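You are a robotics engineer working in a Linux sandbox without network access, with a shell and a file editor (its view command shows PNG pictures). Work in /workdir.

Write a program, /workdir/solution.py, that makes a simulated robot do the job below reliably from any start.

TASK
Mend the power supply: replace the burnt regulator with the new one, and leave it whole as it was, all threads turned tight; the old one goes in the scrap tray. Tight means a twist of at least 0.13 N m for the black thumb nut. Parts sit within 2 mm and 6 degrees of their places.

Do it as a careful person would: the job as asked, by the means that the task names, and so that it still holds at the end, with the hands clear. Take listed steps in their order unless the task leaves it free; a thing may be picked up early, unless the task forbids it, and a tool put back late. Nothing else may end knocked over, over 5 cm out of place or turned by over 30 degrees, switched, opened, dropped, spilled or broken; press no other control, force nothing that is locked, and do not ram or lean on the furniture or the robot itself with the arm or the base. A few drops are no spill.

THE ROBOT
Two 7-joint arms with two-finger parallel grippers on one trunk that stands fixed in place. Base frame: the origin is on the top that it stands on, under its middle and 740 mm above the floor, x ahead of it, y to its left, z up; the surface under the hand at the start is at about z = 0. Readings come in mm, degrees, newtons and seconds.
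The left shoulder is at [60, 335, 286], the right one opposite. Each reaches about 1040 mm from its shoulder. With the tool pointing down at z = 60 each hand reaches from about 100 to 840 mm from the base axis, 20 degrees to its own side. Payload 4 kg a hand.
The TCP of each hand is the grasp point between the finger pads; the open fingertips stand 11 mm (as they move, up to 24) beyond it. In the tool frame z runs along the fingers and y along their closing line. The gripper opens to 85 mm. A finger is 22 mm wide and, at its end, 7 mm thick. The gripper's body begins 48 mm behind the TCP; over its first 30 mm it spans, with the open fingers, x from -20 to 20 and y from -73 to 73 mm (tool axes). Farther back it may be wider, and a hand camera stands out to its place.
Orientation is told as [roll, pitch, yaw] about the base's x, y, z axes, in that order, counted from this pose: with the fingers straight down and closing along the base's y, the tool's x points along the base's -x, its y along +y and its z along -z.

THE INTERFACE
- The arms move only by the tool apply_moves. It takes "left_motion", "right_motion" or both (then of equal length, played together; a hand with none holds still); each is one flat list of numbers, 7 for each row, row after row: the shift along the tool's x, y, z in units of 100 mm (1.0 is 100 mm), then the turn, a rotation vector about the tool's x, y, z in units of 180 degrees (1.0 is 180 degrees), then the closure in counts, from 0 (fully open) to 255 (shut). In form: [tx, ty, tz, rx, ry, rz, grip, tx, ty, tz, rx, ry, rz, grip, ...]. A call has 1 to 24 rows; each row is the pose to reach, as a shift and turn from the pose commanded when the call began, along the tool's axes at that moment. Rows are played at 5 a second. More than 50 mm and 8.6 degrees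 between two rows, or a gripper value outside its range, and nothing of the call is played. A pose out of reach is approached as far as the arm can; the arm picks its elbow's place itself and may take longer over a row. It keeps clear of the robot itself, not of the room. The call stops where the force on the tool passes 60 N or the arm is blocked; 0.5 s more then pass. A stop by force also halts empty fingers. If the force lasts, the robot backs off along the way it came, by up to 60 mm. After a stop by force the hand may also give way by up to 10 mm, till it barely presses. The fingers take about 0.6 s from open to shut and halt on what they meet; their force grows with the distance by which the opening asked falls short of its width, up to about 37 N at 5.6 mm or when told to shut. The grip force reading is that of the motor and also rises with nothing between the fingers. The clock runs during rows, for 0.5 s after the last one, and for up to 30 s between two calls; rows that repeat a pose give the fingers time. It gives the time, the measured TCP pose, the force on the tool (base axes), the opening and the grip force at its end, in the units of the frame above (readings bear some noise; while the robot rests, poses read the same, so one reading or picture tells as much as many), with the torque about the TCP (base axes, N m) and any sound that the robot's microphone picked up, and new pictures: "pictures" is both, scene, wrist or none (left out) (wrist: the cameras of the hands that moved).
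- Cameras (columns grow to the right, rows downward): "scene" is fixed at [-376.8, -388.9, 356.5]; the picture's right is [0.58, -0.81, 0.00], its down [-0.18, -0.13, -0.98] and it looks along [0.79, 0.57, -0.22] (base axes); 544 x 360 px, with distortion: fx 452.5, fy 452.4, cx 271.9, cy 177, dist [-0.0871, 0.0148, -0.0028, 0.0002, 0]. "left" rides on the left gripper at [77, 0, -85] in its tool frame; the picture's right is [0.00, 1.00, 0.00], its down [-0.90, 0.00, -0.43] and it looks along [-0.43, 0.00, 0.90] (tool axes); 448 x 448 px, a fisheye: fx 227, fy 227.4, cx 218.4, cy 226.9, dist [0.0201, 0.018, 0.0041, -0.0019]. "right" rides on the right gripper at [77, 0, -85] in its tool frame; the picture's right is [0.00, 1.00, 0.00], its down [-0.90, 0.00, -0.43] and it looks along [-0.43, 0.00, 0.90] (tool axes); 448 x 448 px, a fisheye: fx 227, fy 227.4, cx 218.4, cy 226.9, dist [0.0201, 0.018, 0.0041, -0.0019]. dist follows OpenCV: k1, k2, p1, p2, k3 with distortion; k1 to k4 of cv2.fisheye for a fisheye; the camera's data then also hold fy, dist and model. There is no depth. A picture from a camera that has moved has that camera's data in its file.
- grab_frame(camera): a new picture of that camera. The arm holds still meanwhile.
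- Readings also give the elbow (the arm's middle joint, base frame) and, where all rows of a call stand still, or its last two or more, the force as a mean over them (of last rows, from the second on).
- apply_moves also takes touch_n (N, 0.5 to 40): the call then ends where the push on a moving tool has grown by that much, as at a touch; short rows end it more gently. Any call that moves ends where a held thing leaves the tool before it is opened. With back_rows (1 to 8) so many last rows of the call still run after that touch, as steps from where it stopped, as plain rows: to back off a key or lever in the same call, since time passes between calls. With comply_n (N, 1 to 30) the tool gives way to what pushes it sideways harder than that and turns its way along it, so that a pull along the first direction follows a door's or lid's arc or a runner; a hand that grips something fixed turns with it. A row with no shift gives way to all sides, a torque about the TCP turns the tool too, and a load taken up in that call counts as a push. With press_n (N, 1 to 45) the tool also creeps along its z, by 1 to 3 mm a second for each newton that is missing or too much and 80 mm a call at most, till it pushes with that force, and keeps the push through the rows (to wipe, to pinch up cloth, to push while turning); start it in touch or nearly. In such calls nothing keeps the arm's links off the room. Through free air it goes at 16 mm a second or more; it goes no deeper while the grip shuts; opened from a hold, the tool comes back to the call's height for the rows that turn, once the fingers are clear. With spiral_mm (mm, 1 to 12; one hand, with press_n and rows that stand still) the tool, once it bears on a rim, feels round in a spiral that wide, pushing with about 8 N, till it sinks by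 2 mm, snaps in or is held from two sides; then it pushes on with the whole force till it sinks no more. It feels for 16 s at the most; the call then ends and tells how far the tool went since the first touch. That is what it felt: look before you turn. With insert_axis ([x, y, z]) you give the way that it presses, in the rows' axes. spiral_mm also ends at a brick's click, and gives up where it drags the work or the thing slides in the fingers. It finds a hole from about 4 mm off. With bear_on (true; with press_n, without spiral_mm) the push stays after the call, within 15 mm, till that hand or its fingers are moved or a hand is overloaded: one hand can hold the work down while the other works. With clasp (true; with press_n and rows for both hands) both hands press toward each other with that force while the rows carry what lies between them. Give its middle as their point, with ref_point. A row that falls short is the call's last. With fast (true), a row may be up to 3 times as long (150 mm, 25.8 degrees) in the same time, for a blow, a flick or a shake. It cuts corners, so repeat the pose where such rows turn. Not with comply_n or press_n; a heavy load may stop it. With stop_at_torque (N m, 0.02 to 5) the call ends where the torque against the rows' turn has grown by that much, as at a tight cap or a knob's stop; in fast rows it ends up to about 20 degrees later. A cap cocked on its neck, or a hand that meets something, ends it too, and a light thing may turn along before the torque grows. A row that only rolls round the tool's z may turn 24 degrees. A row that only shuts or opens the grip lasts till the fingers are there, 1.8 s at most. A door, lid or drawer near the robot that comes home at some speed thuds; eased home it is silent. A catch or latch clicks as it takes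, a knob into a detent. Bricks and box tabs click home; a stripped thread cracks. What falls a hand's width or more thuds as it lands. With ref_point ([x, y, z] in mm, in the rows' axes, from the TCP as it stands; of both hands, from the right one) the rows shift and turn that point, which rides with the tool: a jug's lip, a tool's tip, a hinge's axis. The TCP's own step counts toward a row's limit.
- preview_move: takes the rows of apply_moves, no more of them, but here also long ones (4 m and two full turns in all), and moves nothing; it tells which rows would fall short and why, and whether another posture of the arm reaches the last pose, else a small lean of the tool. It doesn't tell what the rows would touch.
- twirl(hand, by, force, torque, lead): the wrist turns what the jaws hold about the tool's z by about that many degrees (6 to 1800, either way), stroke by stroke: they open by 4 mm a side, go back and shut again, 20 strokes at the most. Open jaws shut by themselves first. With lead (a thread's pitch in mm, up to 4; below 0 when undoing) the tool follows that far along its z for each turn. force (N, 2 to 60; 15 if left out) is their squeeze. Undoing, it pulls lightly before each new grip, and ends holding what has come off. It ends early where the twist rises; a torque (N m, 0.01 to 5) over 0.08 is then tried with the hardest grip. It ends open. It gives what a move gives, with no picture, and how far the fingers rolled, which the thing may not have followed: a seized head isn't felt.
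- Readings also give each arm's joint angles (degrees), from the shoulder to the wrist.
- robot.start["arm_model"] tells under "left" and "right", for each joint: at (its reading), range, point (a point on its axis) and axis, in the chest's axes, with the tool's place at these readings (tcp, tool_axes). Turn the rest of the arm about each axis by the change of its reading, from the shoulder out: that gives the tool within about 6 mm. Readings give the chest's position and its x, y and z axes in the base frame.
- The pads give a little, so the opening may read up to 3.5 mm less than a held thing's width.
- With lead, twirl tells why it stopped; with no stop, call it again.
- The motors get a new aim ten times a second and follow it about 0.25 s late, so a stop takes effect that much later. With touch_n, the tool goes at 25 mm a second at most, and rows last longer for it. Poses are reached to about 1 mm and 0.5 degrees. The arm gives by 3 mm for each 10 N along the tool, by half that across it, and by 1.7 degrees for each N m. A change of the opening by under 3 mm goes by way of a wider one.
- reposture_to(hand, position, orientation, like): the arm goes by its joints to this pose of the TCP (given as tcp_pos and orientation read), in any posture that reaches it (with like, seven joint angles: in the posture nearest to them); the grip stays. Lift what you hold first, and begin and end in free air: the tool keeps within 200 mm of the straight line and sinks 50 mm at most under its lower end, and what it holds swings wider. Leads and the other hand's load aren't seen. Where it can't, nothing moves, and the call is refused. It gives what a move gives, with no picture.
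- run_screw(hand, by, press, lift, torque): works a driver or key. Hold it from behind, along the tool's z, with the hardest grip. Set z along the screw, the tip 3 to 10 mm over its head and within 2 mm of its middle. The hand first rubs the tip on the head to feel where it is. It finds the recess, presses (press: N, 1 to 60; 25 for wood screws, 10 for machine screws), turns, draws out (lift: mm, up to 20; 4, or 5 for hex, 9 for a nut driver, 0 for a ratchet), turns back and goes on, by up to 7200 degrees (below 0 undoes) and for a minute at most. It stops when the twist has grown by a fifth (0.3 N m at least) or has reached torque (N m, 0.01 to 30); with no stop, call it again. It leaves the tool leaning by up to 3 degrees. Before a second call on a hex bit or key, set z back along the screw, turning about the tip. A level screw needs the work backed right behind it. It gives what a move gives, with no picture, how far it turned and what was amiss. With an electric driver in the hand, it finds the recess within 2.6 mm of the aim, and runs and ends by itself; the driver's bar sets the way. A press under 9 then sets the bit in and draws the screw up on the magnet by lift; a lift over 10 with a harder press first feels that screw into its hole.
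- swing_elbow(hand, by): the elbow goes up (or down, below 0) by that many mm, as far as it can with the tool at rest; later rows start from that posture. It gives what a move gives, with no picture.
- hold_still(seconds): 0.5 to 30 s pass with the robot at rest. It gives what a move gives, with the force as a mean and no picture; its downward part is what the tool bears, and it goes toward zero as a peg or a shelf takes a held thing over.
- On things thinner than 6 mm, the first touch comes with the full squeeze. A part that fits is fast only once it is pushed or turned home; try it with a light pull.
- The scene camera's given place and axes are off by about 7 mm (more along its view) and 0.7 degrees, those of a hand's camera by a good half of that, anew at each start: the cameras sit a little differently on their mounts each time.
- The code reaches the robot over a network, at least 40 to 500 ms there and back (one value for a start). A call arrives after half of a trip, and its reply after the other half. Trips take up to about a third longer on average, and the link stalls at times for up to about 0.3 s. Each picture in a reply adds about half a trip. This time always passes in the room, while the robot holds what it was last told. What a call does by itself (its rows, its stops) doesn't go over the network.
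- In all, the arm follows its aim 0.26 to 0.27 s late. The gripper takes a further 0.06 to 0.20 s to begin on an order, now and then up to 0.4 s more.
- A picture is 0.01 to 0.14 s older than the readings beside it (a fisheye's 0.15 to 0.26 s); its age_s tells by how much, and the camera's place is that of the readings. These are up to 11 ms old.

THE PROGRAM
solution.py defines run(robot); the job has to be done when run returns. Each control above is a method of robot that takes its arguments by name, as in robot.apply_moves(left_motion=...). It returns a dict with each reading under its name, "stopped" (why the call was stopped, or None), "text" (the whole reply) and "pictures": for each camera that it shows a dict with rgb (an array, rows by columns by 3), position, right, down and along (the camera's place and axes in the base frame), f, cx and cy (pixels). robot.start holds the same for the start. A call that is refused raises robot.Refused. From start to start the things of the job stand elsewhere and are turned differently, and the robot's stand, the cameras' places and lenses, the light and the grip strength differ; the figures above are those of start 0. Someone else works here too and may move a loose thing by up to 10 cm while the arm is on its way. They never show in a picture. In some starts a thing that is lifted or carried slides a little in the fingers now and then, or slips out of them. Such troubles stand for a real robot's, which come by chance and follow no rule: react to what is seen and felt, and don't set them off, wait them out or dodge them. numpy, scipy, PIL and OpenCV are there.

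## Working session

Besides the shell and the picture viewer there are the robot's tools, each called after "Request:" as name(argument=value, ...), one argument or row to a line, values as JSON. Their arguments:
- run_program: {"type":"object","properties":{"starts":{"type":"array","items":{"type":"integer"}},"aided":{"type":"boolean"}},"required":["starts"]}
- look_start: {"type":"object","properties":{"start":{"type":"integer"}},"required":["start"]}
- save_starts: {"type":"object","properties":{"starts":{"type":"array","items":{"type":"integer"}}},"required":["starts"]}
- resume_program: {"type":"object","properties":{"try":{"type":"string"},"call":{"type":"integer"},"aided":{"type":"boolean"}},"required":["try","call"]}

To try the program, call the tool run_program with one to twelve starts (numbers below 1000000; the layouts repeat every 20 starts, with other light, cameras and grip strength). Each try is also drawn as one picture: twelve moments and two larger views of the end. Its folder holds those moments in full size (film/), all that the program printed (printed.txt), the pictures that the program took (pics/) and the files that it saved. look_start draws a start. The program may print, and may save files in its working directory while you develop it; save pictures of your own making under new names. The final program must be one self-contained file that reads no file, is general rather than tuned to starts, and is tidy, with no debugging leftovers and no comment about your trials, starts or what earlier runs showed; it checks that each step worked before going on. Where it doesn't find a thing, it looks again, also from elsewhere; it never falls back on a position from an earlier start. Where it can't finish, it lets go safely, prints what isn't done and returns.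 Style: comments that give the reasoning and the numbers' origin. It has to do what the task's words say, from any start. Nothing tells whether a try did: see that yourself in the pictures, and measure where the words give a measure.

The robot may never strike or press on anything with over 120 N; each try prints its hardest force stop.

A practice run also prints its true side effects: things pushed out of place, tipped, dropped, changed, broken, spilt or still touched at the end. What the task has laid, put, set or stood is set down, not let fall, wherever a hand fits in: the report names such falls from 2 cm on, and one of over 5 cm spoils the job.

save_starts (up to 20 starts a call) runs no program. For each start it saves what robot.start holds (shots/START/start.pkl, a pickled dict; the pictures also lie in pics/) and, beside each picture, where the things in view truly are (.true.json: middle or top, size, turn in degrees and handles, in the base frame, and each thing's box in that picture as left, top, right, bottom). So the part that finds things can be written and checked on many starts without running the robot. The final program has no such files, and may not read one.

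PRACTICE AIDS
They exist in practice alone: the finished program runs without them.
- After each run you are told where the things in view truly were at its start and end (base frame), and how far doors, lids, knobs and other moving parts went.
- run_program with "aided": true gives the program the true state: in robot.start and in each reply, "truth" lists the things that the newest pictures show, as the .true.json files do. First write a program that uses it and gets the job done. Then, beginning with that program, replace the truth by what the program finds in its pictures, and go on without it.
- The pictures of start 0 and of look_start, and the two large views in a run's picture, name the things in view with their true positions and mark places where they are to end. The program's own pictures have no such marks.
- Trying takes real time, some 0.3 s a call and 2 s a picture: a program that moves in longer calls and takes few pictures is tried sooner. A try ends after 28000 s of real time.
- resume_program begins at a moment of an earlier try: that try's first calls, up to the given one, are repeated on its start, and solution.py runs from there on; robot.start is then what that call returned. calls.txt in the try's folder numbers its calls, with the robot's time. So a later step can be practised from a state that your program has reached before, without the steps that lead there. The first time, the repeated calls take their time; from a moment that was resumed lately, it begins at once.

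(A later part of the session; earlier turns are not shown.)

```bash
cd /workdir/dev; cat -n p2_things.py | sed -n 300,600p
```

```text
   300	    def find_front(self, views):
   301	        """Turn the pose so that the knob and the two terminals stick out at -y, as they do."""
   302	        def controls_seen(T):
   303	            hits = 0
   304	            for x, tint in ((14, "dark"), (48, "red"), (66, "dark")):
   305	                points = apply(T, [(x + dx, y, 24) for dx in (-2, 0, 2) for y in (-60, -62, -64)])
   306	                hits += sum((view.has_tint(points, tint) & view.sees(points, self, [(self.shape, T)])).sum() for view in views)
   307	            return hits
   308	
   309	        self.pose = max((self.pose, self.pose @ pose(yaw=180)), key=controls_seen)
   310	
   311	
   312	# --------------------------------------------------------------------------
   313	# The bench: finding things on it, and room for the hand and for parts
   314	# --------------------------------------------------------------------------
   315	
   316	CELL = 3.0
   317	CORNER = np.array([-120.0, -640.0])  # the mapped part of the bench spans what the arms can work on
   318	CELLS = np.stack(np.meshgrid(np.arange(CORNER[0], 640, CELL), np.arange(CORNER[1], 640, CELL), indexing="ij"), -1)
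   319	
   320	
   321	def cells_at(z):
   322	    return np.dstack([CELLS, np.full(CELLS.shape[:2], float(z))])
   323	
   324	
   325	def cell_of(points):
   326	    """The index of the cell under each point."""
   327	    return tuple(np.clip(np.round((points[..., i] - CORNER[i]) / CELL).astype(int), 0, CELLS.shape[i] - 1) for i in (0, 1))
   328	
   329	
   330	def heights(things):
   331	    """How high the things stand over each cell. Their blocks are a little smaller than they are."""
   332	    height = np.zeros(CELLS.shape[:2])
   333	    for thing in things:
   334	        local = apply(inv(thing.pose), cells_at(0))[..., :2]
   335	        for low, high in thing.shape.blocks:
   336	            inside = np.all((local > low[:2] - 2) & (local < high[:2] + 2), -1)
   337	            height = np.maximum(height, inside * (thing.pose[2, 3] + high[2] + 0.5))
   338	    return height
   339	
   340	
   341	def search(view, thing, count=4):
   342	    """The likeliest upright poses of a thing: where a patch of its size and tint has a border of another.
   343	
   344	    A prism's footprint is what shows its tint both at its lower and at its upper level.
   345	    """
   346	    tint, half_x, half_y, *levels = thing.patch
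   347	    shown = np.minimum(*[view.sees(points, but=thing) * (2.0 * view.has_tint(points, tint) - 1)
   348	                         for points in map(cells_at, levels)])
   349	    span = int((np.hypot(half_x, half_y) + 9) / CELL)
   350	    x, y = CELL * np.mgrid[-span:span + 1, -span:span + 1]
   351	    yaws = np.arange(0, thing.symmetry, 7.5)
   352	    scores = []
   353	    for yaw in np.radians(yaws):
   354	        out = np.maximum(np.abs(x * np.cos(yaw) + y * np.sin(yaw)) - half_x, np.abs(y * np.cos(yaw) - x * np.sin(yaw)) - half_y)
   355	        inside, border = out < -1, (out > 2) & (out < 9)
   356	        scores.append(cv2.filter2D(shown, -1, (inside / inside.sum() - border / border.sum()) / 2))
   357	    score, best_yaw = np.max(scores, 0), yaws[np.argmax(scores, 0)]
   358	    poses = []
   359	    while len(poses) < count and score.max() > 0.5:
   360	        cell = np.unravel_index(score.argmax(), score.shape)
   361	        poses.append(pose((*CELLS[cell], 0), best_yaw[cell]))
   362	        score[np.linalg.norm(CELLS - CELLS[cell], axis=-1) < half_x + half_y] = 0
   363	    return poses
   364	
   365	
   366	def on_mat(view, thing, T):
   367	    """Whether a fair share of the thing's surroundings is mat, unlike those of the leaflet's drawings."""
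   368	    ring = apply(upright(T), np.c_[(np.hypot(*thing.size[:2]) + 10) * RING, np.zeros(len(RING))])
   369	    return view.has_tint(ring, "mat").mean() > 0.25
   370	
   371	
   372	class Bench:
   373	    """Where the mat was bare when last seen. What is neither bare nor a known thing counts as tall."""
   374	
   375	    def __init__(self):
   376	        self.bare = np.zeros(CELLS.shape[:2], bool)
   377	
   378	    def update(self, view, add_only):
   379	        points, eye = cells_at(0), view.camera()[:3, 3]
   380	        steep = np.linalg.norm(CELLS - eye[:2], axis=-1) < 1.5 * eye[2]  # flatter rays land too vaguely
   381	        seen = view.sees(points) & steep
   382	        self.bare = np.where(seen, view.has_tint(points, "mat") | self.bare & add_only, self.bare)
   383	
   384	    def footprints(self, things):
   385	        """The height of each thing's box, and what else is not bare, beyond their blur and shadows."""
   386	        height, unknown = np.zeros(self.bare.shape), ~self.bare
   387	        for thing in things:
   388	            out = (np.abs(apply(inv(upright(thing.pose)), cells_at(0))[..., :2]) - thing.size[:2]).max(-1)
   389	            height = np.maximum(height, thing.size[2] * (out < 0))
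   390	            unknown &= out > 15 + 0.3 * thing.size[2]
   391	        return height, ndimage.binary_opening(unknown, iterations=2, border_value=1)
   392	
   393	    def room(self, things):
   394	        """A function that tells how far points are, on the level, from anything that reaches up to them."""
   395	        height, unknown = self.footprints(things)
   396	        levels = np.array([0, 32, 80, 125])  # above the bench, the low parts, the cover and the case
   397	        distance = np.stack([CELL * ndimage.distance_transform_edt(~unknown & (height <= level)) for level in levels])
   398	        return lambda points: distance[(np.maximum(np.searchsorted(levels, points[..., 2]) - 1, 0), *cell_of(points))]
   399	
   400	
   401	class Hunt:
   402	    """The search for a fallen part, which may lie any way up, on the mat or on another thing.
   403	
   404	    Many poses are drawn where the pictures show the part's tint. Each is laid on what is under it and
   405	    climbs toward the pictures' edges, first blurred and then sharp, while the worse ones are dropped.
   406	    The poses are kept as rotations and middles.
   407	    """
   408	
   409	    # For each stage: the blur in mm, the poses kept, their steps, and how much they have to differ.
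   410	    STAGES = [(5, 3000, 15, 0.5), (3.5, 1000, 25, 0.7), (2.2, 300, 40, 1), (1.2, 100, 40, 1.5)]
   411	
   412	    def __init__(self, views, part, things, bench):
   413	        self.views, self.part, self.random = views, part, np.random.default_rng(0)
   414	        self.middle, self.radius = np.array([0, 0, part.size[2] / 2]), np.hypot(*part.size[:2])
   415	        self.table = np.float32(self.random.permutation(part.shape.table)[:120] - np.r_[self.middle, np.zeros(11)])
   416	        self.distances = [view.edge_distances(things) for view in views]
   417	        self.height = heights(things)
   418	        # The part's edges cannot be in a thing, and something within 12 mm of them has to bear it.
   419	        self.floor, self.support = ndimage.minimum_filter(self.height, 2), ndimage.maximum_filter(self.height, 9)
   420	        # It lies on a known thing or beside some bare mat, not among the bench's other clutter.
   421	        bare = np.any([view.sees(cells_at(0)) & view.has_tint(cells_at(0), "mat") for view in views], 0)
   422	        aside = CELL * ndimage.distance_transform_edt(bench.footprints(things)[1] & ~bare)
   423	        self.cells = CELLS[aside < part.size[1] + 10]
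   424	
   425	    def settle(self, turns, middles):
   426	        points = self.table[:, :3] @ np.float32(turns).transpose(0, 2, 1)
   427	        under = cell_of(points + np.float32(middles[:, None]))
   428	        low, high = ((height[under] - points[..., 2]).max(1) for height in (self.floor, self.support))
   429	        return np.c_[middles[:, :2], np.clip(middles[:, 2], low - 1, high + 1)]
   430	
   431	    def draw(self, count):
   432	        """Most of the poses are near where the part fell, and with one of its six sides down."""
   433	        places = np.c_[np.repeat(self.cells, 8, 0), np.zeros(8 * len(self.cells))]
   434	        places[:, 2] = self.random.uniform(self.floor[cell_of(places)], self.support[cell_of(places)] + self.radius)
   435	        seen = np.array([view.sees(places) for view in self.views])
   436	        shown = (seen & [view.has_tint(places, self.part.tint) for view in self.views]).sum(0)
   437	        likely = (shown >= np.maximum(0.7 * seen.sum(0), 2)) + 1e-9
   438	        likely /= 50 ** 2 + ((places[:, :2] - self.part.pose[:2, 3]) ** 2).sum(1)
   439	        middles = self.random.choice(places, count, p=likely / likely.sum()) + self.random.uniform(-1.5, 1.5, (count, 3))
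   440	        middles[::2, 2] = 0  # these settle as low as they can
   441	        sides = np.array([(0, 0, 0)] * 4 + [(180, 0, 0)] * 2 + [(90, 0, 0), (-90, 0, 0), (0, 90, 0), (0, -90, 0)])
   442	        turns = Rotation.identity(count)
   443	        for turn in (self.random.choice(sides, count), self.random.uniform(0, 360, (count, 1)) * UP,
   444	                     self.random.normal(size=(count, 3)) * self.random.choice([2, 10, 30], (count, 1))):
   445	            turns = Rotation.from_rotvec(turn, degrees=True) * turns
   446	        return turns.as_matrix(), middles
   447	
   448	    def merit(self, turns, middles, gains):
   449	        total = np.zeros(len(middles))
   450	        for view, gain in zip(self.views, gains):
   451	            to_camera = inv(view.camera())
   452	            R, origin = np.float32(to_camera[:3, :3] @ turns), np.float32(apply(to_camera, middles))
   453	            shown, _ = facing(self.table, -np.einsum("nji,nj->ni", R, origin))
   454	            which, point = np.nonzero(shown)
   455	            at, along = ((R @ self.table[:, i:i + 3].T)[which, :, point] for i in (0, 3))
   456	            px, ahead = view.pixels(at + origin[which]), view.pixels(at + origin[which] + along)
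   457	            way = np.round(np.arctan2(*((ahead - px) * (1, -1)).T) * 8 / np.pi).astype(int) % 8
   458	            column, row = np.clip(np.round(px).astype(int), 0, np.array(gain.shape[:0:-1]) - 1).T
   459	            merit = np.bincount(which, gain[way, row, column], len(middles)) - 8 * ~view.has_tint(middles, self.part.tint)
   460	            total += merit * view.sees(middles + self.middle)
   461	        return total
   462	
   463	    def candidates(self, count=24):
   464	        def rated(turns, middles):
   465	            batches = [slice(first, first + 1000) for first in range(0, len(turns), 1000)]
   466	            middles = np.vstack([self.settle(turns[some], middles[some]) for some in batches])
   467	            return turns, middles, np.concatenate([self.merit(turns[some], middles[some], gains) for some in batches])
   468	
   469	        def best(keep, grain):
   470	            order = np.argsort(-merits)
   471	            kinds = np.round(np.c_[8 * middles / self.radius, 4 * turns[:, :, 2]][order] / grain)
   472	            kept = order[np.sort(np.unique(kinds, axis=0, return_index=True)[1])[:keep]]
   473	            return turns[kept], middles[kept], merits[kept]
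   474	
   475	        turns, middles = self.draw(100000)
   476	        for blur, keep, steps, grain in self.STAGES:
   477	            blur, gains = max(blur * min(self.radius / 35, 1), 1.2), []
   478	            for view, distance in zip(self.views, self.distances):
   479	                width = blur * view.focal[0] / (view.camera()[2, 3] - 30)
   480	                near = np.exp(-0.5 * (distance / width) ** 2)
   481	                # An edge counts for less in clutter, and a point with none counts against the pose.
   482	                gains.append(near - 0.8 * ndimage.gaussian_filter(near, (0, 8 + 2 * width, 8 + 2 * width)) - 0.15)
   483	            turns, middles, merits = rated(turns, middles)
   484	            turns, middles, merits = best(keep, grain)
   485	            for _ in range(steps):
   486	                step = blur * self.random.normal(size=(len(turns), 6)) * self.random.uniform(0.2, 1, (len(turns), 1))
   487	                tried = rated(Rotation.from_rotvec(step[:, 3:] / self.radius).as_matrix() @ turns, middles + step[:, :3])
   488	                better = tried[2] > merits
   489	                turns[better], middles[better], merits[better] = (values[better] for values in tried)
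   490	        for turn, middle, _ in zip(*best(count, 3)):
   491	            yield np.vstack([np.c_[turn, middle - turn @ self.middle], (0, 0, 0, 1)])
   492	
   493	    def laid_flat(self, T):
   494	        """A fit near T with one of the part's six sides flat on what is under its middle."""
   495	        up = np.trunc(T[2, :3] / np.abs(T[2, :3]).max())
   496	        flat, middle = np.eye(4), apply(T, self.middle)
   497	        flat[:3, :3] = Rotation.align_vectors([UP], [T[:3, :3] @ up])[0].as_matrix() @ T[:3, :3]
   498	        flat[:3, 3] = middle - flat[:3, :3] @ self.middle
   499	        levels = self.height[cell_of(middle[:2] + self.radius / 3 * RING)]
   500	        flat = raised(flat, min(levels - apply(flat, self.part.body())[:, 2].min(), key=abs))
   501	        return fit(self.views, self.part, flat, np.r_[3 * (1 - np.abs(up)), 10 * np.abs(up)])
   502	
   503	    def result(self):
   504	        """The best of the candidates after a fine fit, if it still lies on something, or else None.
   505	        A small part's tilt is hard to see, so it is taken to lie flat if that fits nearly as well."""
   506	        def lies(found):
   507	            middle = apply(found.pose, [self.middle])
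   508	            return abs(self.settle(found.pose[None, :3, :3], middle) - middle).max() < 2
   509	
   510	        starts = (self.part.right_way(self.views, T) for T in self.candidates())
   511	        fits = filter(lies, (fit(self.views, self.part, T, FREE, reaches=(3, 2.5)) for T in starts))
   512	        best = max(fits, key=lambda found: (found.score - 0.45) * found.count, default=None)  # 0.45 is chance
   513	        if best is None:
   514	            return None
   515	        alike = self.part.look_alikes(best.pose)
   516	        flat = max(map(self.laid_flat, alike), key=lambda found: found.closeness)
   517	        return flat if flat.score > best.score - 0.1 else best._replace(pose=alike[0])
```

```bash
cd /workdir/dev; cat -n p3_arm.py
```

```text
     1	
     2	
     3	# --------------------------------------------------------------------------
     4	# An arm
     5	# --------------------------------------------------------------------------
     6	
     7	CARRY = 135  # the lowest point of the hand or its load travels at this height: 15 mm over the case's handle
     8	MIDDLE = np.array([280.0, 0.0])  # of the bench, where both arms have room
     9	HIGH = 270  # the TCP's height for a move by the joints, on which it may sink by 50 mm and its load swings
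    10	SIDE_ROOM = 560  # how far to either side a leaning wrist may go: beyond the mat there may be partitions
    11	
    12	# From the robot's arm model: the wrist's place in the tool frame, lengths, and the joints' ranges less a margin.
    13	WRIST = (0, 0, -310)
    14	SHOULDER_Z, UPPER_ARM, FOREARM = 286, 421, 315
    15	EASY_RANGE = (165, 120, 165, 142, 165, 112, 165)
    16	ROW_UNITS = np.array([100, 100, 100, 180, 180, 180])
    17	
    18	
    19	class Upset(Exception):
    20	    """A step went otherwise than planned; it is worth looking again and repeating it."""
    21	
    22	
    23	class Failed(Exception):
    24	    """The job cannot be finished."""
    25	
    26	
    27	class Arm:
    28	    """Moves are given in the base frame. Rows count from the commanded pose, which is not read
    29	    back, so aim keeps an estimate of it. A held part is in part, its pose in the tool frame in held."""
    30	
    31	    def __init__(self, robot, side):
    32	        self.robot, self.side = robot, side
    33	        self.sign = 1 if side == "left" else -1
    34	        self.shoulder = np.array([60.0, 335.0 * self.sign])
    35	        self.mount, self.mat, self.calibrated = np.zeros(6), None, False
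    36	        self.part = self.held = self.grip = None
    37	        self._read(robot.start)
    38	        self.aim, self.opening, self.knocks = self.tool, 85, 0
    39	
    40	    def _read(self, reply):
    41	        self.reply = reply
    42	        self.tool = tool_pose(self.reading("tcp_pos"), 0)
    43	        self.tool[:3, :3] = Rotation.from_euler("xyz", self.reading("orientation"), degrees=True).as_matrix() @ TOOL_DOWN
    44	        self.gap = self.reading("finger_gap")
    45	
    46	    def reading(self, name):
    47	        return self.reply[f"{self.side}_{name}"]
    48	
    49	    # ---- where the arm can go ----
    50	
    51	    def bearing(self, xy):
    52	        out = np.asarray(xy)[..., :2] - self.shoulder
    53	        return np.degrees(np.arctan2(out[..., 1], out[..., 0]))
    54	
    55	    def strain(self, xy):
    56	        """How far a place for the wrist lies outside the ring round the shoulder in which the arm
    57	        works with ease. With the hand on the bench, it reaches from about 240 to 720 mm."""
    58	        return np.maximum(np.abs(np.linalg.norm(np.asarray(xy)[..., :2] - self.shoulder, axis=-1) - 470) - 170, 0)
    59	
    60	    def posture(self, T, shifts=0.0):
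    61	        """The natural joint angles for T, or for T shifted to many places: the elbow straight over
    62	        the line from the shoulder to the wrist."""
    63	        wrist = apply(T, WRIST) + shifts
    64	        span = np.linalg.norm(wrist - (*self.shoulder, SHOULDER_Z), axis=-1)
    65	        cosines = ((wrist[..., 2] - SHOULDER_Z) / span, (span ** 2 + UPPER_ARM ** 2 - FOREARM ** 2) / (2 * span * UPPER_ARM),
    66	                   (span ** 2 - UPPER_ARM ** 2 - FOREARM ** 2) / (2 * UPPER_ARM * FOREARM))
    67	        slope, lift, bend = np.degrees(np.arccos(np.clip(cosines, -1, 1)))
    68	        forearm = Rotation.from_euler("ZY", np.stack([self.bearing(wrist), slope - lift + bend], -1), degrees=True)
    69	        hand = forearm.inv() * Rotation.from_matrix((T @ pose(yaw=180))[:3, :3])
    70	        roll, flex, spin = hand.as_euler("ZYZ", degrees=True).T
    71	        back = np.abs(roll) > 135  # the wrist then bends backward instead
    72	        angles = -self.bearing(wrist), slope - lift, 0 * span, bend, roll + 180 * back, np.where(back, -flex, flex), spin + 180 * back
    73	        return wrap(np.stack(angles, -1)) * np.resize([self.sign, 1], 7)
    74	
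    75	    def at_ease(self, T, shifts=0.0):
    76	        """Whether the natural posture takes the hand smoothly down to T from high above."""
    77	        low, high = self.posture(T, shifts), self.posture(self.above(T, HIGH), shifts)
    78	        within = (np.maximum(np.abs(low), np.abs(high)) < EASY_RANGE) & (np.abs(high - low) < 70)
    79	        return within.all(-1) & (high[..., 3] > 15) & (np.abs((apply(T, WRIST) + shifts)[..., 1]) < SIDE_ROOM)
    80	
    81	    def facing(self, xyz, turn):
    82	        """The tool pointing down with the wrist at a turn: 0 has the camera away from the shoulder."""
    83	        return tool_pose(xyz, self.bearing(xyz) + 180 + turn)
    84	
    85	    def watching(self, T):
    86	        """The pose from which the camera sees, past the hand's load, what lies under T."""
    87	        return T @ pose((-self.part.stand_off if self.part else 0, 0, 0))
    88	
    89	    def turn_at(self, T, near=0.0):
    90	        return near + wrap(yaw_of(T) - self.bearing(T[:2, 3]) - 180 - near)
    91	
    92	    def _way(self, stops, step, turn_step):
    93	        """Poses from the aim through the stops. The wrist never turns through the end of its range,
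    94	        and straight lines are bent away from the shoulder where they would come too near it."""
    95	        poses, start = [], self.aim
    96	        turn = self.turn_at(start, near=-self.sign * self.reading("joint angles")[6])
    97	        for goal in stops:
    98	            a, b = start[:3, 3], goal[:3, 3]
    99	            nearest = min(np.linalg.norm(p[:2] - self.shoulder) for p in (a, b))
   100	
   101	            def points(count):
   102	                line = np.linspace(a, b, count + 1)
   103	                out = line[:, :2] - self.shoulder
   104	                line[:, :2] = self.shoulder + out * np.maximum(nearest / np.linalg.norm(out, axis=1, keepdims=True), 1)
   105	                return line
   106	
   107	            end_turn = self.turn_at(goal, near=turn)
   108	            if abs(end_turn - turn) > 20:  # a small turn is never made the long way round
   109	                end_turn = wrap(end_turn)
   110	            sweep = end_turn - turn + self.bearing(b) - self.bearing(a)
   111	            lean_a, lean_b = (untwist(inv(tool_pose(T[:3, 3], yaw_of(T))) @ T) for T in (start, goal))
   112	            length = 20 * np.linalg.norm(np.diff(points(20), axis=0), axis=1).max()
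   113	            count = int(max(length / step, (abs(sweep) + np.linalg.norm(lean_b - lean_a)) / turn_step)) + 1
   114	            for share, point in zip(np.linspace(0, 1, count + 1)[1:], points(count)[1:]):
   115	                poses.append(tool_pose(point, yaw_of(start) + share * sweep) @ twist(lean_a + share * (lean_b - lean_a)))
   116	            start, turn = goal, end_turn
   117	        return poses
   118	
   119	    def above(self, T, z=0.0):
   120	        """T raised to the travelling height, and to z at least."""
   121	        hang = T[2, 3] - apply(T @ self.held, self.part.body())[:, 2].min() if self.part else 24
   122	        return raised(T, max(0, max(z, CARRY + hang) - T[2, 3]))
   123	
   124	    def _stops(self, goals, detour):
   125	        """Up, across and down to each goal. A detour turns the wrist over the middle of the bench,
   126	        where the camera swings clear of the robot's own columns."""
   127	        stops = [self.aim]
   128	        for goal in goals:
   129	            start, end = self.above(stops[-1], goal[2, 3]), self.above(goal, stops[-1][2, 3])
   130	            middle = [self.facing((*MIDDLE, end[2, 3]), self.turn_at(T)) for T in (start, end)]
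   131	            stops += [start, *middle * detour, end, goal]
   132	        return stops[1:]
   133	
   134	    def _preview(self, stops):
   135	        try:
   136	            return self.robot.preview_move(**self._rows(self._way(stops, 300, 120), unwind=True))["text"]
   137	        except self.robot.Refused:  # too long a way to be previewed
   138	            return ""
   139	
   140	    def _is_open(self, stops):
   141	        return "every row is in reach" in self._preview(stops)
   142	
   143	    def _can_swing(self, goal):
   144	        """Only a preview knows whether the goal is clear of the robot itself."""
   145	        text = self._preview(self._stops([goal], False)) if self.at_ease(goal) else ""
   146	        return "every row is in reach" in text or "another posture of the arm reaches" in text
   147	
   148	    def reaches(self, *goals):
   149	        """Whether the hand can travel to these poses in turn. A move would just fall short, unannounced."""
   150	        if any(map(leans, (self.aim, *goals))):
   151	            return all(map(self._can_swing, goals))
   152	        return any(self._is_open(self._stops(goals, detour)) for detour in (False, True))
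   153	
   154	    # ---- moves ----
   155	
   156	    def _rows(self, poses, unwind=False):
   157	        """A preview's long rows take their turns literally, so there they have to count on past 180 degrees."""
   158	        rows, last = [], np.zeros(3)
   159	        for T in poses:
   160	            move = untwist(inv(self.aim) @ T)
   161	            if unwind and move[3:] @ last < 0 and np.linalg.norm(move[3:] - last) > 180:
   162	                move[3:] *= 1 - 360 / np.linalg.norm(move[3:])
   163	            last = move[3:]
   164	            rows += [*map(float, move / ROW_UNITS), round((85 - self.opening) * 3)]
   165	        return {f"{self.side}_motion": rows}
   166	
   167	    def _note(self, reply, aim=None):
   168	        """Take in the reply to a move, and tell whether it ran to its end. A load lost on the way is an upset."""
   169	        self._read(reply)
   170	        stopped = reply["stopped"] or ""
   171	        self.aim = self.tool if stopped or aim is None else aim
   172	        self.knocks += "was blocked" in stopped
   173	        if "passed its limit" in stopped or self.knocks > 2:
   174	            self.knocks = 0
   175	            raise Failed("the arm has struck something")
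   176	        if self.part and self.gap < self.grip.width - 5:
   177	            part, self.part = self.part, None
   178	            part.pose, part.lost = self.tool @ self.held, True
   179	            raise Upset(f"the {part.name} slipped out")
   180	        return not stopped
   181	
   182	    def _play(self, poses, **options):
   183	        """Play the rows, 24 to a call, and tell whether they all ran. Pressing shifts the commanded pose."""
   184	        return all(self._note(self.robot.apply_moves(**self._rows(some), **options), None if "press_n" in options else some[-1])
   185	                   for some in (poses[first:first + 24] for first in range(0, len(poses), 24)))
   186	
   187	    def _arrive(self, goal):
   188	        """The joints stick and slip, which scatters each arrival by 0.8 mm. So the reading corrects
   189	        the estimate of the commanded pose by half only."""
   190	        for _ in range(3):
   191	            miss = untwist(inv(goal) @ self.tool)
   192	            if np.linalg.norm(miss[:3]) < 8 and np.linalg.norm(miss[3:]) < 3:
   193	                self.aim = goal @ twist(miss / 2)
   194	                return
   195	            self._play([self.aim])
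   196	        self.aim = self.tool
   197	        raise Upset("the hand fell short of its goal")
   198	
   199	    def go(self, goal, step=40):
   200	        if not self._play(self._way([goal], step, 8) + [goal]):
   201	            raise Upset("the hand was stopped")
   202	        self._arrive(goal)
   203	
   204	    def align(self, goal, tolerance=0.6):
   205	        """Nudge the hand until it stands on the goal, or as near as four arrivals bring it."""
   206	        for _ in range(4):
   207	            miss = untwist(inv(goal) @ self.tool)
   208	            if np.hypot(*miss[:2]) < tolerance and abs(miss[2]) < 1.2 and np.abs(miss[3:]).max() < 0.7:
   209	                return
   210	            self.go(goal, step=5 if np.linalg.norm(miss[:3]) < 15 else 30)
   211	
   212	    def rise(self, z=0.0):
   213	        goal = self.above(self.aim, z)
   214	        if goal[2, 3] > self.aim[2, 3] + 3:
   215	            self.go(goal, step=12 if self.part else 25)
   216	
   217	    def swing(self, goal):
   218	        """Go by the joints to the natural posture high over a goal. In rows, the arm would pick its
   219	        elbow's place itself, and with a leaning hand that can be far out to the side."""
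   220	        self.rise(HIGH)
   221	        goal = self.above(goal, HIGH)
   222	        angles = Rotation.from_matrix(goal[:3, :3] @ TOOL_DOWN).as_euler("xyz", degrees=True)
   223	        try:
   224	            reply = self.robot.reposture_to(hand=self.side, position=goal[:3, 3].tolist(),
   225	                                            orientation=angles.tolist(), like=self.posture(goal).tolist())
   226	        except self.robot.Refused:
   227	            raise Upset("the hand's way is barred") from None
   228	        if not self._note(reply):
   229	            raise Upset("the hand was stopped")
   230	
   231	    def straighten(self):
   232	        """Big turns of the wrist also drive the elbow outward, toward the furniture, and wind up the
   233	        shoulder. If so, or if it leans, the empty arm goes back to its natural posture."""
   234	        wrist = apply(self.tool, WRIST)
   235	        outward = self.sign * apply(inv(pose((*self.shoulder, 0), self.bearing(wrist))), self.reading("elbow"))[1]
   236	        wound = abs(wrap(self.reading("joint angles")[0] - self.posture(self.tool)[0]))
   237	        if not self.part and (leans(self.aim) or outward > 150 or wound > 60):
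   238	            with suppress(Upset):
   239	                self.swing(self.facing((*wrist[:2], self.aim[2, 3]), np.clip(self.turn_at(self.aim), -130, 130)))
   240	
   241	    def travel(self, goal):
   242	        """Go to the goal's place, but not below the travelling height."""
   243	        self.rise()
   244	        self.straighten()
   245	        if leans(self.aim) or leans(goal):
   246	            self.swing(goal)
   247	        goal = self.above(goal)
   248	        ways = [self._stops([goal], detour) for detour in (False, True)]
   249	        stops = next(filter(self._is_open, ways), None)
   250	        if stops is None:
   251	            raise Upset("the hand's way is barred")
   252	        if not self._play(self._way(stops, 30 if self.part else 40, 8) + [goal]):
   253	            raise Upset("the hand was stopped")
   254	        self._arrive(goal)
   255	
   256	    def feel(self, goal, step=2, force=4):
   257	        """Move until something is touched, and tell whether it was. The stop comes 0.25 s late, so
   258	        rows of 2 mm keep the push under 12 N; longer rows (25 mm/s) are for ways that should be free."""
   259	        touched = not self._play(self._way([goal], step, 4), touch_n=force)
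   260	        if not touched:
   261	            self._arrive(goal)
   262	        return touched
   263	
   264	    def descend(self, goal):
   265	        if self.feel(goal, step=15, force=6):
   266	            raise Upset("something is in the way")
   267	
   268	    def press(self, feel_round):
   269	        """Press on, and if need be feel round for the hole; 4 mm is well over the error of the aim."""
   270	        self._play([self.aim] * 5, press_n=10, **({"spiral_mm": 4} if feel_round else {}))
   271	
   272	    def roll(self, angle, rise=0.0, step=23.5, **options):
   273	        """Turn about the tool's own axis, counter-clockwise from above; tell whether it ran to its end."""
   274	        shares = np.linspace(0, 1, int(abs(angle) / step) + 2)[1:]
   275	        return self._play([self.aim @ pose((0, 0, -rise * share), -angle * share) for share in shares], **options)
   276	
   277	    def pull(self, rise):
   278	        """Rise by so much, and tell how hard the hand is then held back."""
   279	        self._play([raised(self.aim, rise)] * 3)
   280	        return -self.reply.get(f"{self.side}_mean force", self.reading("ft_force"))[2]
   281	
   282	    def open(self):
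   283	        """The freed hand springs to its commanded pose, which pressing may have shifted."""
   284	        self.opening = min(self.grip.width + PLAY, 85)
   285	        self._play([self.aim])
   286	        self.aim = self.tool
   287	
   288	    def close(self, gently=False):
   289	        """Fingers that shut at full speed tip a light part that stands loose, so they pause just before it."""
   290	        for self.opening in (self.grip.width + 3, 0) if gently else (0,):
   291	            self._play([self.aim])
   292	        if abs(self.gap - self.grip.width) > 3.5:  # the pads give by up to that much
   293	            self.open()
   294	            raise Upset("the fingers missed")
   295	
   296	    def picture(self):
   297	        """A picture is up to 0.26 s older than the place given with it, so the arm must be at rest."""
   298	        for _ in range(4):
   299	            before = self.tool
   300	            self._play([self.aim])
   301	            if np.abs(untwist(inv(before) @ self.tool) * [1, 1, 1, 3, 3, 3]).max() < 0.8:
   302	                break
   303	        return self.robot.grab_frame(camera=self.side)["pictures"][self.side]
   304	
   305	    def park(self):
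   306	        """Beside the robot, clear of the other arm's work and above all that stands on the bench."""
   307	        self.travel(self.facing((300, 560 * self.sign, 340), 0))
```

```bash
cd /workdir/dev; cat -n p4_job.py | sed -n 1,340p
```

```text
     1	
     2	
     3	# --------------------------------------------------------------------------
     4	# The job
     5	# --------------------------------------------------------------------------
     6	
     7	PITCH = 0.8  # of the studs' thread: a nut rises 5 mm in its six and a bit turns
     8	THREAD = 5.0
     9	COLUMNS = [(0, 0), (60, 335), (60, -335)]  # where the robot's mast and arms stand
    10	TIGHT = 0.22  # N m, with a good margin over the 0.13 that is asked and the sensor's noise of 0.02
    11	
    12	
    13	class Job:
    14	    def __init__(self, robot):
    15	        self.robot = robot
    16	        self.arms = [Arm(robot, "right"), Arm(robot, "left")]
    17	        self.arm = None
    18	        self.nuts = [Nut("first nut", 52), Nut("second nut", -52)]
    19	        self.stack = [Sink(), Fan(), Cover()]
    20	        self.burnt, self.new, self.tray = Regulator(burnt=True), Regulator(burnt=False), Tray()
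    21	        self.parts = [self.burnt, self.new, *self.stack, *self.nuts]
    22	        for part in self.parts:
    23	            part.seated = part is not self.new
    24	        self.case = Case(self.parts)
    25	        self.bench = Bench()
    26	        self.failed = []  # tool poses at which a grip or a setting down went wrong
    27	
    28	    def steps(self):
    29	        yield "look over the bench", self.survey, ()
    30	        for part in self.nuts + self.stack[::-1]:
    31	            yield f"take off the {part.name}", self.take_off, (part,)
    32	        yield "put the burnt regulator in the scrap tray", self.scrap, ()
    33	        for part in [self.new] + self.stack:
    34	            yield f"fit the {part.name}", self.install, (part,)
    35	        for nut in self.nuts:
    36	            yield f"screw the {nut.name} tight", self.fasten, (nut,)
    37	
    38	    def attempt(self, step, arguments):
    39	        """Every step starts from what is known at the time, so after an upset it is simply called again."""
    40	        for _ in range(15):
    41	            try:
    42	                self.recover()
    43	                return step(*arguments)
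    44	            except Upset as upset:
    45	                print(f"Trying again: {upset}.")
    46	        raise Failed("the step went wrong fifteen times")
    47	
    48	    @contextmanager
    49	    def trying(self, tool):
    50	        """If the moves toward a tool pose end in an upset, it is noted, and another one is chosen next."""
    51	        self.failed.append(tool)
    52	        yield
    53	        self.failed.pop()
    54	
    55	    def untried(self, tool, within):
    56	        return all(np.abs(untwist(inv(tool) @ other)).max() > within for other in self.failed)
    57	
    58	    # ---- seeing ----
    59	
    60	    def things(self):
    61	        """What stands on the bench, as far as is known. Seated and held parts have no pose of their own."""
    62	        return [thing for thing in (self.case, self.tray, *self.parts) if thing.pose is not None and not thing.lost]
    63	
    64	    def view(self, arm, picture):
    65	        hiders = {thing: (thing.shape, thing.pose) for thing in self.things()}
    66	        hiders[arm] = (hand_shape(arm.gap), arm.tool)
    67	        if arm.part:
    68	            hiders[arm.part] = (arm.part.shape, arm.tool @ arm.held)
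    69	        view = View(picture, arm.mount, hiders, arm.mat)
    70	        arm.mat = view.mat
    71	        # Lower down, the hand's own shadow darkens the mat too much; a fallen part is no lasting obstacle.
    72	        if arm.tool[2, 3] > CARRY:
    73	            self.bench.update(view, add_only=any(part.lost for part in self.parts))
    74	        return view
    75	
    76	    def look(self):
    77	        return self.view(self.arm, self.arm.picture())
    78	
    79	    def track(self, view, thing):
    80	        """Refit a thing near its last pose, and tell whether it is there."""
    81	        if thing.pose is None:
    82	            return False
    83	        found = best_fit(view, thing, thing.pose, FLAT if view.mount.any() else ROUGH)
    84	        unmoved = apart(found.pose, thing.pose) < 2  # a fit that confirms the last one needs less proof
    85	        T = thing.recognise(view, found.pose) if found.score > thing.sure - 0.15 * unmoved else None
    86	        if T is not None:
    87	            thing.pose = upright(T, thing.pose[2, 3])
    88	        return T is not None
    89	
    90	    def spot(self, view, thing):
    91	        """Find an upright thing in the picture, where it was or else anywhere; tell whether it was found."""
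    92	        if self.track(view, thing):
    93	            return True
    94	        spread = FLAT if view.mount.any() else ROUGH
    95	        taken = heights(other for other in self.things() if other is not thing)
    96	        for guess in search(view, thing):
    97	            starts = [fit([view], thing, guess @ pose(yaw=yaw), spread, reaches=(8, 4)).pose for yaw in (0, 90)]
    98	            found = max((best_fit(view, thing, start, spread) for start in starts), key=lambda found: found.score)
    99	            T = thing.recognise(view, found.pose) if found.score > thing.sure else None
   100	            if T is not None and on_mat(view, thing, T) and not taken[cell_of(T[:3, 3])]:
   101	                thing.pose = upright(T)
   102	                return True
   103	        return False
   104	
   105	    def sits(self, views, part, least=Thing.sure):
   106	        """Whether a part is in its seat, within the millimetre of play that it has there; if so, note it.
   107	        The case is fitted with the part in it, because a part can hide most of the case."""
   108	        part.seated = True
   109	        self.case.rebuild()
   110	        case = fit(views, self.case, self.case.pose, reaches=(4, 2.5)).pose
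   111	        found = fit(views, part, case @ pose(part.seat), (0.5, 0.5, 0, 0, 0, 0.5), reaches=(2.5, 2))
   112	        part.seated = found.score > least and apart(found.pose, case @ pose(part.seat)) < 1.8
   113	        if part.seated:
   114	            self.case.pose, part.pose, part.lost = case, None, False
   115	        self.case.rebuild()
   116	        return part.seated
   117	
   118	    def find(self, thing):
   119	        """Look for a thing from above its last place, then over the whole bench, with either arm."""
   120	        for arm in self.free_arms():
   121	            self.use(arm)
   122	            if not arm.part:
   123	                arm.opening = 85
   124	            stands = [tool_pose((x, y * arm.sign, 330), 90 * arm.sign) for x, y in ((290, 80), (240, -150), (400, 300))]
   125	            if thing.pose is not None:
   126	                stands = [arm.watching(arm.facing((*thing.pose[:2, 3], z), turn)) for z, turn in ((220, -70), (270, 70))] + stands
   127	            for stand in stands:
   128	                if arm.reaches(stand):
   129	                    arm.travel(stand)
   130	                    if self.spot(self.look(), thing):
   131	                        return
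   132	        if isinstance(thing, Part) and thing.pose is not None:
   133	            thing.lost = True
   134	            raise Upset(f"the {thing.name} no longer stands upright")
   135	        raise Failed(f"the {thing.name} is nowhere to be seen")
   136	
   137	    def circle(self, T, low=185):
   138	        """Views of a place from all round, two low and two high. Near the robot the hand has to give way."""
   139	        arm = self.arm
   140	        for turn, z in ((-120, low), (-40, 270), (40, 270), (120, low)):
   141	            ways = ((0, 1, z), (0, 0.8, z), (0, 0.6, low + 15), (0.3, 1, z))
   142	            stands = (arm.facing((*T[:2, 3] + inward * (MIDDLE - T[:2, 3]), z), share * turn) for inward, share, z in ways)
   143	            stand = next(filter(arm.reaches, stands), None)
   144	            if stand is not None:
   145	                arm.travel(stand)
   146	                yield self.look()
   147	
   148	    def locate(self, part):
   149	        """Find how a fallen part lies. Only pictures from all round and close by can be trusted with that."""
   150	        places = [part.pose] + [pose((x, y, 0)) for x, y in ((300, 0), (380, 280), (380, -280), (150, 0))]
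   151	        for _ in range(8):
   152	            place = places.pop(0)
   153	            if self.arm.strain(place[:2, 3]) > 60:
   154	                self.use(min(self.arms, key=lambda arm: arm.strain(place[:2, 3])))
   155	            self.arm.opening = 85
   156	            if not self.arm.calibrated:
   157	                self.calibrate(self.case)
   158	            views = list(self.circle(place, low=150 + max(part.size[2], 35)))  # it may lie high on the case
   159	            found = Hunt(views, part, self.things(), self.bench).result() if len(views) > 1 else None
   160	            score = found.score if found else 0.0
   161	            # It may have fallen into its seat, but the empty socket also looks somewhat like a regulator.
   162	            if len(views) > 1 and not isinstance(part, Nut) and self.sits(views, part, least=max(score - 0.1, 0.75)):
   163	                return
   164	            if score > 0.55:
   165	                if apart(found.pose, place) < 70:
   166	                    return self.note(views, part, found.pose)
   167	                places.insert(0, found.pose)
   168	            if not places:
   169	                break
   170	        raise Failed(f"the {part.name} is nowhere to be seen")
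   171	
   172	    def note(self, views, part, T):
   173	        """Take note of a fallen part's pose. It stays lost unless it is upright on the mat, or where it is to end."""
   174	        known = part.recognise(max(views, key=lambda view: len(view.visible_edges(part, T))), T) if tilt_of(T) < 20 else T
   175	        part.pose = T if known is None else known
   176	        if part is self.burnt and self.tray.contains(part):
   177	            part.pose, part.lost = pose((*part.middle()[:2], self.tray.floor)), False
   178	        elif tilt_of(T) < 1 and T[2, 3] < 1:
   179	            part.lost = False
   180	
   181	    def sight(self, thing):
   182	        """Check from here that a thing is where the step was planned for, and return the picture."""
   183	        planned, view = thing.pose, self.look()
   184	        if not self.spot(view, thing):
   185	            self.find(thing)
   186	        elif apart(planned, thing.pose) < 20 and abs(wrap(yaw_of(planned) - yaw_of(thing.pose))) < 15:
   187	            return view
   188	        raise Upset(f"the {thing.name} was not where it was last seen")
   189	
   190	    def measure(self, view, spread=None):
   191	        """Refit the held part, which may have slid in the fingers or been pushed up between them."""
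   192	        arm, part = self.arm, self.arm.part
   193	        found = best_fit(view, part, arm.tool @ arm.held, spread or part.play_in_hand, drops=(0, 4, -4))
   194	        if found.score > 0.5 and arm.grip.plain:
   195	            arm.held = inv(arm.tool) @ found.pose
   196	
   197	    def calibrate(self, thing):
   198	        """Find the camera's true place on the hand: only then do views from all round agree on a thing."""
   199	        arm, views, poses = self.arm, [], []
   200	        for view in self.circle(thing.pose):
   201	            if self.spot(view, thing):
   202	                views.append(view)
   203	                poses.append((thing.pose, arm.tool))
   204	        if len(views) < 3:
   205	            self.find(thing)
   206	            raise Upset(f"the {thing.name} was not seen from all round")
   207	        # A first guess: the camera's sideways error shifts each view's result along the hand's axes.
   208	        system = np.vstack([np.hstack([np.eye(2), -tool[:2, :2]]) for _, tool in poses])
   209	        x, y, *error = np.linalg.lstsq(system, np.concatenate([T[:2, 3] for T, _ in poses]), rcond=None)[0]
   210	        arm.mount[:3] += views[-1].given[:3, :3].T @ arm.tool[:3, :3] @ np.r_[error, 0]
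   211	        found = fit(views, thing, pose((x, y, 0), yaw_of(thing.pose)), reaches=(6, 4, 2.5, 2), calibrate=True)
   212	        if min(fit([view], thing, found.pose, (0.3, 0.3, 0, 0, 0, 0.2), (2,)).score for view in views) < thing.sure:
   213	            arm.mount[:] = 0
   214	            raise Upset("the views do not agree")
   215	        thing.pose, arm.calibrated = found.pose, True
   216	        return views
   217	
   218	    # ---- choosing arms, grips and spots ----
   219	
   220	    def free_arms(self):
   221	        """The arms that may work next, the working one first."""
   222	        return [self.arm] + [arm for arm in self.arms if arm is not self.arm and not self.arm.part]
   223	
   224	    def use(self, arm):
   225	        if arm is not self.arm:
   226	            next(other for other in self.arms if other is not arm).park()
   227	            self.arm = arm
   228	            arm.straighten()
   229	
   230	    def handiest(self, routes):
   231	        """Of several (grip, tool poses in turn), the one in reach with the easiest wrist and the most room."""
   232	        room = self.bench.room(self.things())
   233	
   234	        def cost(route):
   235	            grip, tools = route
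   236	            turns = np.abs([self.arm.posture(T)[6] for T in tools])
   237	            cramped = sum(np.maximum(15 - room(apply(T, hand_points(grip))), 0).mean() for T in tools)
   238	            cramped += sum(self.arm.strain(apply(T, WRIST)) for T in tools) / 40
   239	            return (0.1 * turns + np.maximum(turns - 100, 0)).sum() + 40 * cramped + 180 - tilt_of(tools[0])
   240	
   241	        return next((route for route in sorted(routes, key=cost)[:6] if self.arm.reaches(*route[1])), None)
   242	
   243	    def free_spot(self, goal):
   244	        """A pose on the bench for the held part: near the case, with room for it and the hand. If it
   245	        is to go on to a goal out of this arm's reach, where the other arm reaches, and turned its way."""
   246	        arm, part = self.arm, self.arm.part
   247	        rest = arm.grip.rest
   248	        hands = [rest @ inv(arm.held)]
   249	        if tilt_of(rest) > 0:  # to be righted, it will be gripped again, leaning toward the side that its top faces
   250	            tip = pose((0, 0, tip_reach(arm.grip.width)))
   251	            yaw = yaw_of(hands[0]) + 180 * (hands[0][:2, 0] @ rest[:2, 2] < -0.1)
   252	            hands.append(pose((hands[0] @ tip)[:3, 3], yaw) @ pitched(LEANS[0]) @ tool_pose((0, 0, 0), 0) @ inv(tip))
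   253	        for wanted in (hands, hands[:1]):
   254	            spots = self.spots(wanted, goal)
   255	            for _, yaw, *place in spots[::min(len(spots) // 20, 19) + 1][:40]:
   256	                tool = pose(place, yaw) @ hands[0]
   257	                if self.untried(tool, 45) and arm.reaches(tool):
   258	                    return pose(place, yaw) @ rest
   259	        raise Failed(f"there is no room on the bench for the {part.name}")
   260	
   261	    def spots(self, hands, goal):
   262	        """(cost, yaw, x, y, z) of all the ways to shift the held part and these hands onto the bench, best first."""
   263	        arm, room, spots = self.arm, self.bench.room(self.things()), []
   264	        points = np.vstack([apply(arm.grip.rest, arm.part.body())] + [apply(hand, hand_points(arm.grip)) for hand in hands])
   265	        for yaw in range(0, 360, 30):
   266	            at = cells_at(0)[::4, ::4].reshape(-1, 3)
   267	            at = at[room(at) > 0]
   268	            tools = [pose(yaw=yaw) @ hand for hand in hands]
   269	            easy = arm.at_ease(tools[0], at) & np.any([each.at_ease(tools[-1], at) for each in self.arms], 0)
   270	            turn = np.abs(arm.posture(tools[0], at)[:, 6])
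   271	            if not leans(tools[0]):
   272	                easy &= (turn < 125) & (sum(each.strain(at) for each in ([arm] if goal is None else self.arms)) == 0)
   273	            at, turn = at[easy], turn[easy]
   274	            clear = room(at[:, None] + apply(pose(yaw=yaw), points)).min(1)
   275	            cost = np.linalg.norm(at - self.case.pose[:3, 3], axis=1) + 5 * np.maximum(45 - clear, 0) + 0.3 * turn
   276	            cost += 2 * sum(np.maximum(200 - np.linalg.norm(at[:, :2] - xy, axis=1), 0) for xy in COLUMNS)
   277	            cost += 0 if goal is None else abs(wrap(yaw_of(goal) - yaw))
   278	            spots += [(cost[i], yaw, *at[i]) for i in np.flatnonzero(clear >= 12)]
   279	        return sorted(spots)
   280	
   281	    # ---- picking up and setting down ----
   282	
   283	    def pose_of(self, part):
   284	        return self.case.seat_of(part) if part.seated else part.pose
   285	
   286	    def choose_grip(self, part, goals):
   287	        """Take the arm and the grip that reach both the part and a goal, or failing that the part. Grips
   288	        that leave it nearer to upright come first; those that have met something, or might, come last."""
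   289	        T = self.pose_of(part)
   290	        known = heights(thing for thing in self.things() if thing is not part)
   291	        unknown = self.bench.footprints({*self.things(), part} if part.lost else self.things())[1]
   292	
   293	        def is_clear(grip, height):
   294	            tool = T @ grip.pose
   295	            points = apply(tool, hand_points(grip))
   296	            if part.seated:
   297	                return True
   298	            if not (-0.6 < tool[2, 0] < 0.9 and abs(tool[2, 1]) < 0.8 and tool[2, 2] < -0.4):  # from well above
   299	                return False
   300	            overhung = part.shape.holds(apply(inv(T), [points + rise * way_out(tool) for rise in (10, 25, 45)]))
   301	            return not overhung and self.untried(tool, 8) and np.all(points[:, 2] > height[cell_of(points)] + 1)
   302	
   303	        def choices(height):
   304	            plain = [grip for grip in part.plain_grips() if is_clear(grip, height)]
   305	            yield [(grip, [T @ grip.pose, goal @ grip.pose]) for grip in plain for goal in goals]
   306	            yield [(grip, [T @ grip.pose]) for grip in plain]
   307	            for group in () if part.seated else ((0,), (1, -1), (2,)):
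   308	                sides = [grips for quarters in group for grips in part.other_grips(quarters)]
   309	                firmest = [next((grip for grip in grips if is_clear(grip, height)), None) for grips in sides]
   310	                yield [(grip, [T @ grip.pose]) for grip in firmest if grip]
   311	
   312	        for height in (np.where(unknown, np.inf, known), known):
   313	            for routes in filter(None, choices(height)):
   314	                for arm in self.free_arms():
   315	                    if any(max(arm.strain(apply(tool, WRIST)) for tool in tools) < 90 for _, tools in routes):
   316	                        self.use(arm)
   317	                        route = self.handiest(routes)
   318	                        if route:
   319	                            return route[0]
   320	        if self.failed:
   321	            self.failed.clear()
   322	            raise Upset(f"every grip on the {part.name} has been tried")
   323	        raise Failed(f"the {part.name} is out of reach")
   324	
   325	    def reach_round(self, part, grip):
   326	        """Bring the open fingers round a part, checking on the way down that it is still there.
   327	        One that lies askew has just been seen from all round, which a single picture cannot better."""
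   328	        arm, thing = self.arm, self.case if part.seated else part
   329	        arm.grip, arm.opening = grip, min(grip.width + PLAY, 85)
   330	
   331	        def goal():
   332	            return self.pose_of(part) @ grip.pose
   333	
   334	        def over():
   335	            """12 mm over the part's top, from where the fingers slide down along its faces."""
   336	            sunk = apply(self.pose_of(part), part.body())[:, 2].max() - apply(goal(), hand_points(grip))[:, 2].min()
   337	            return pose((sunk + 12) * way_out(goal())) @ goal()
   338	
   339	        with self.trying(goal()):
   340	            arm.travel(over())
```

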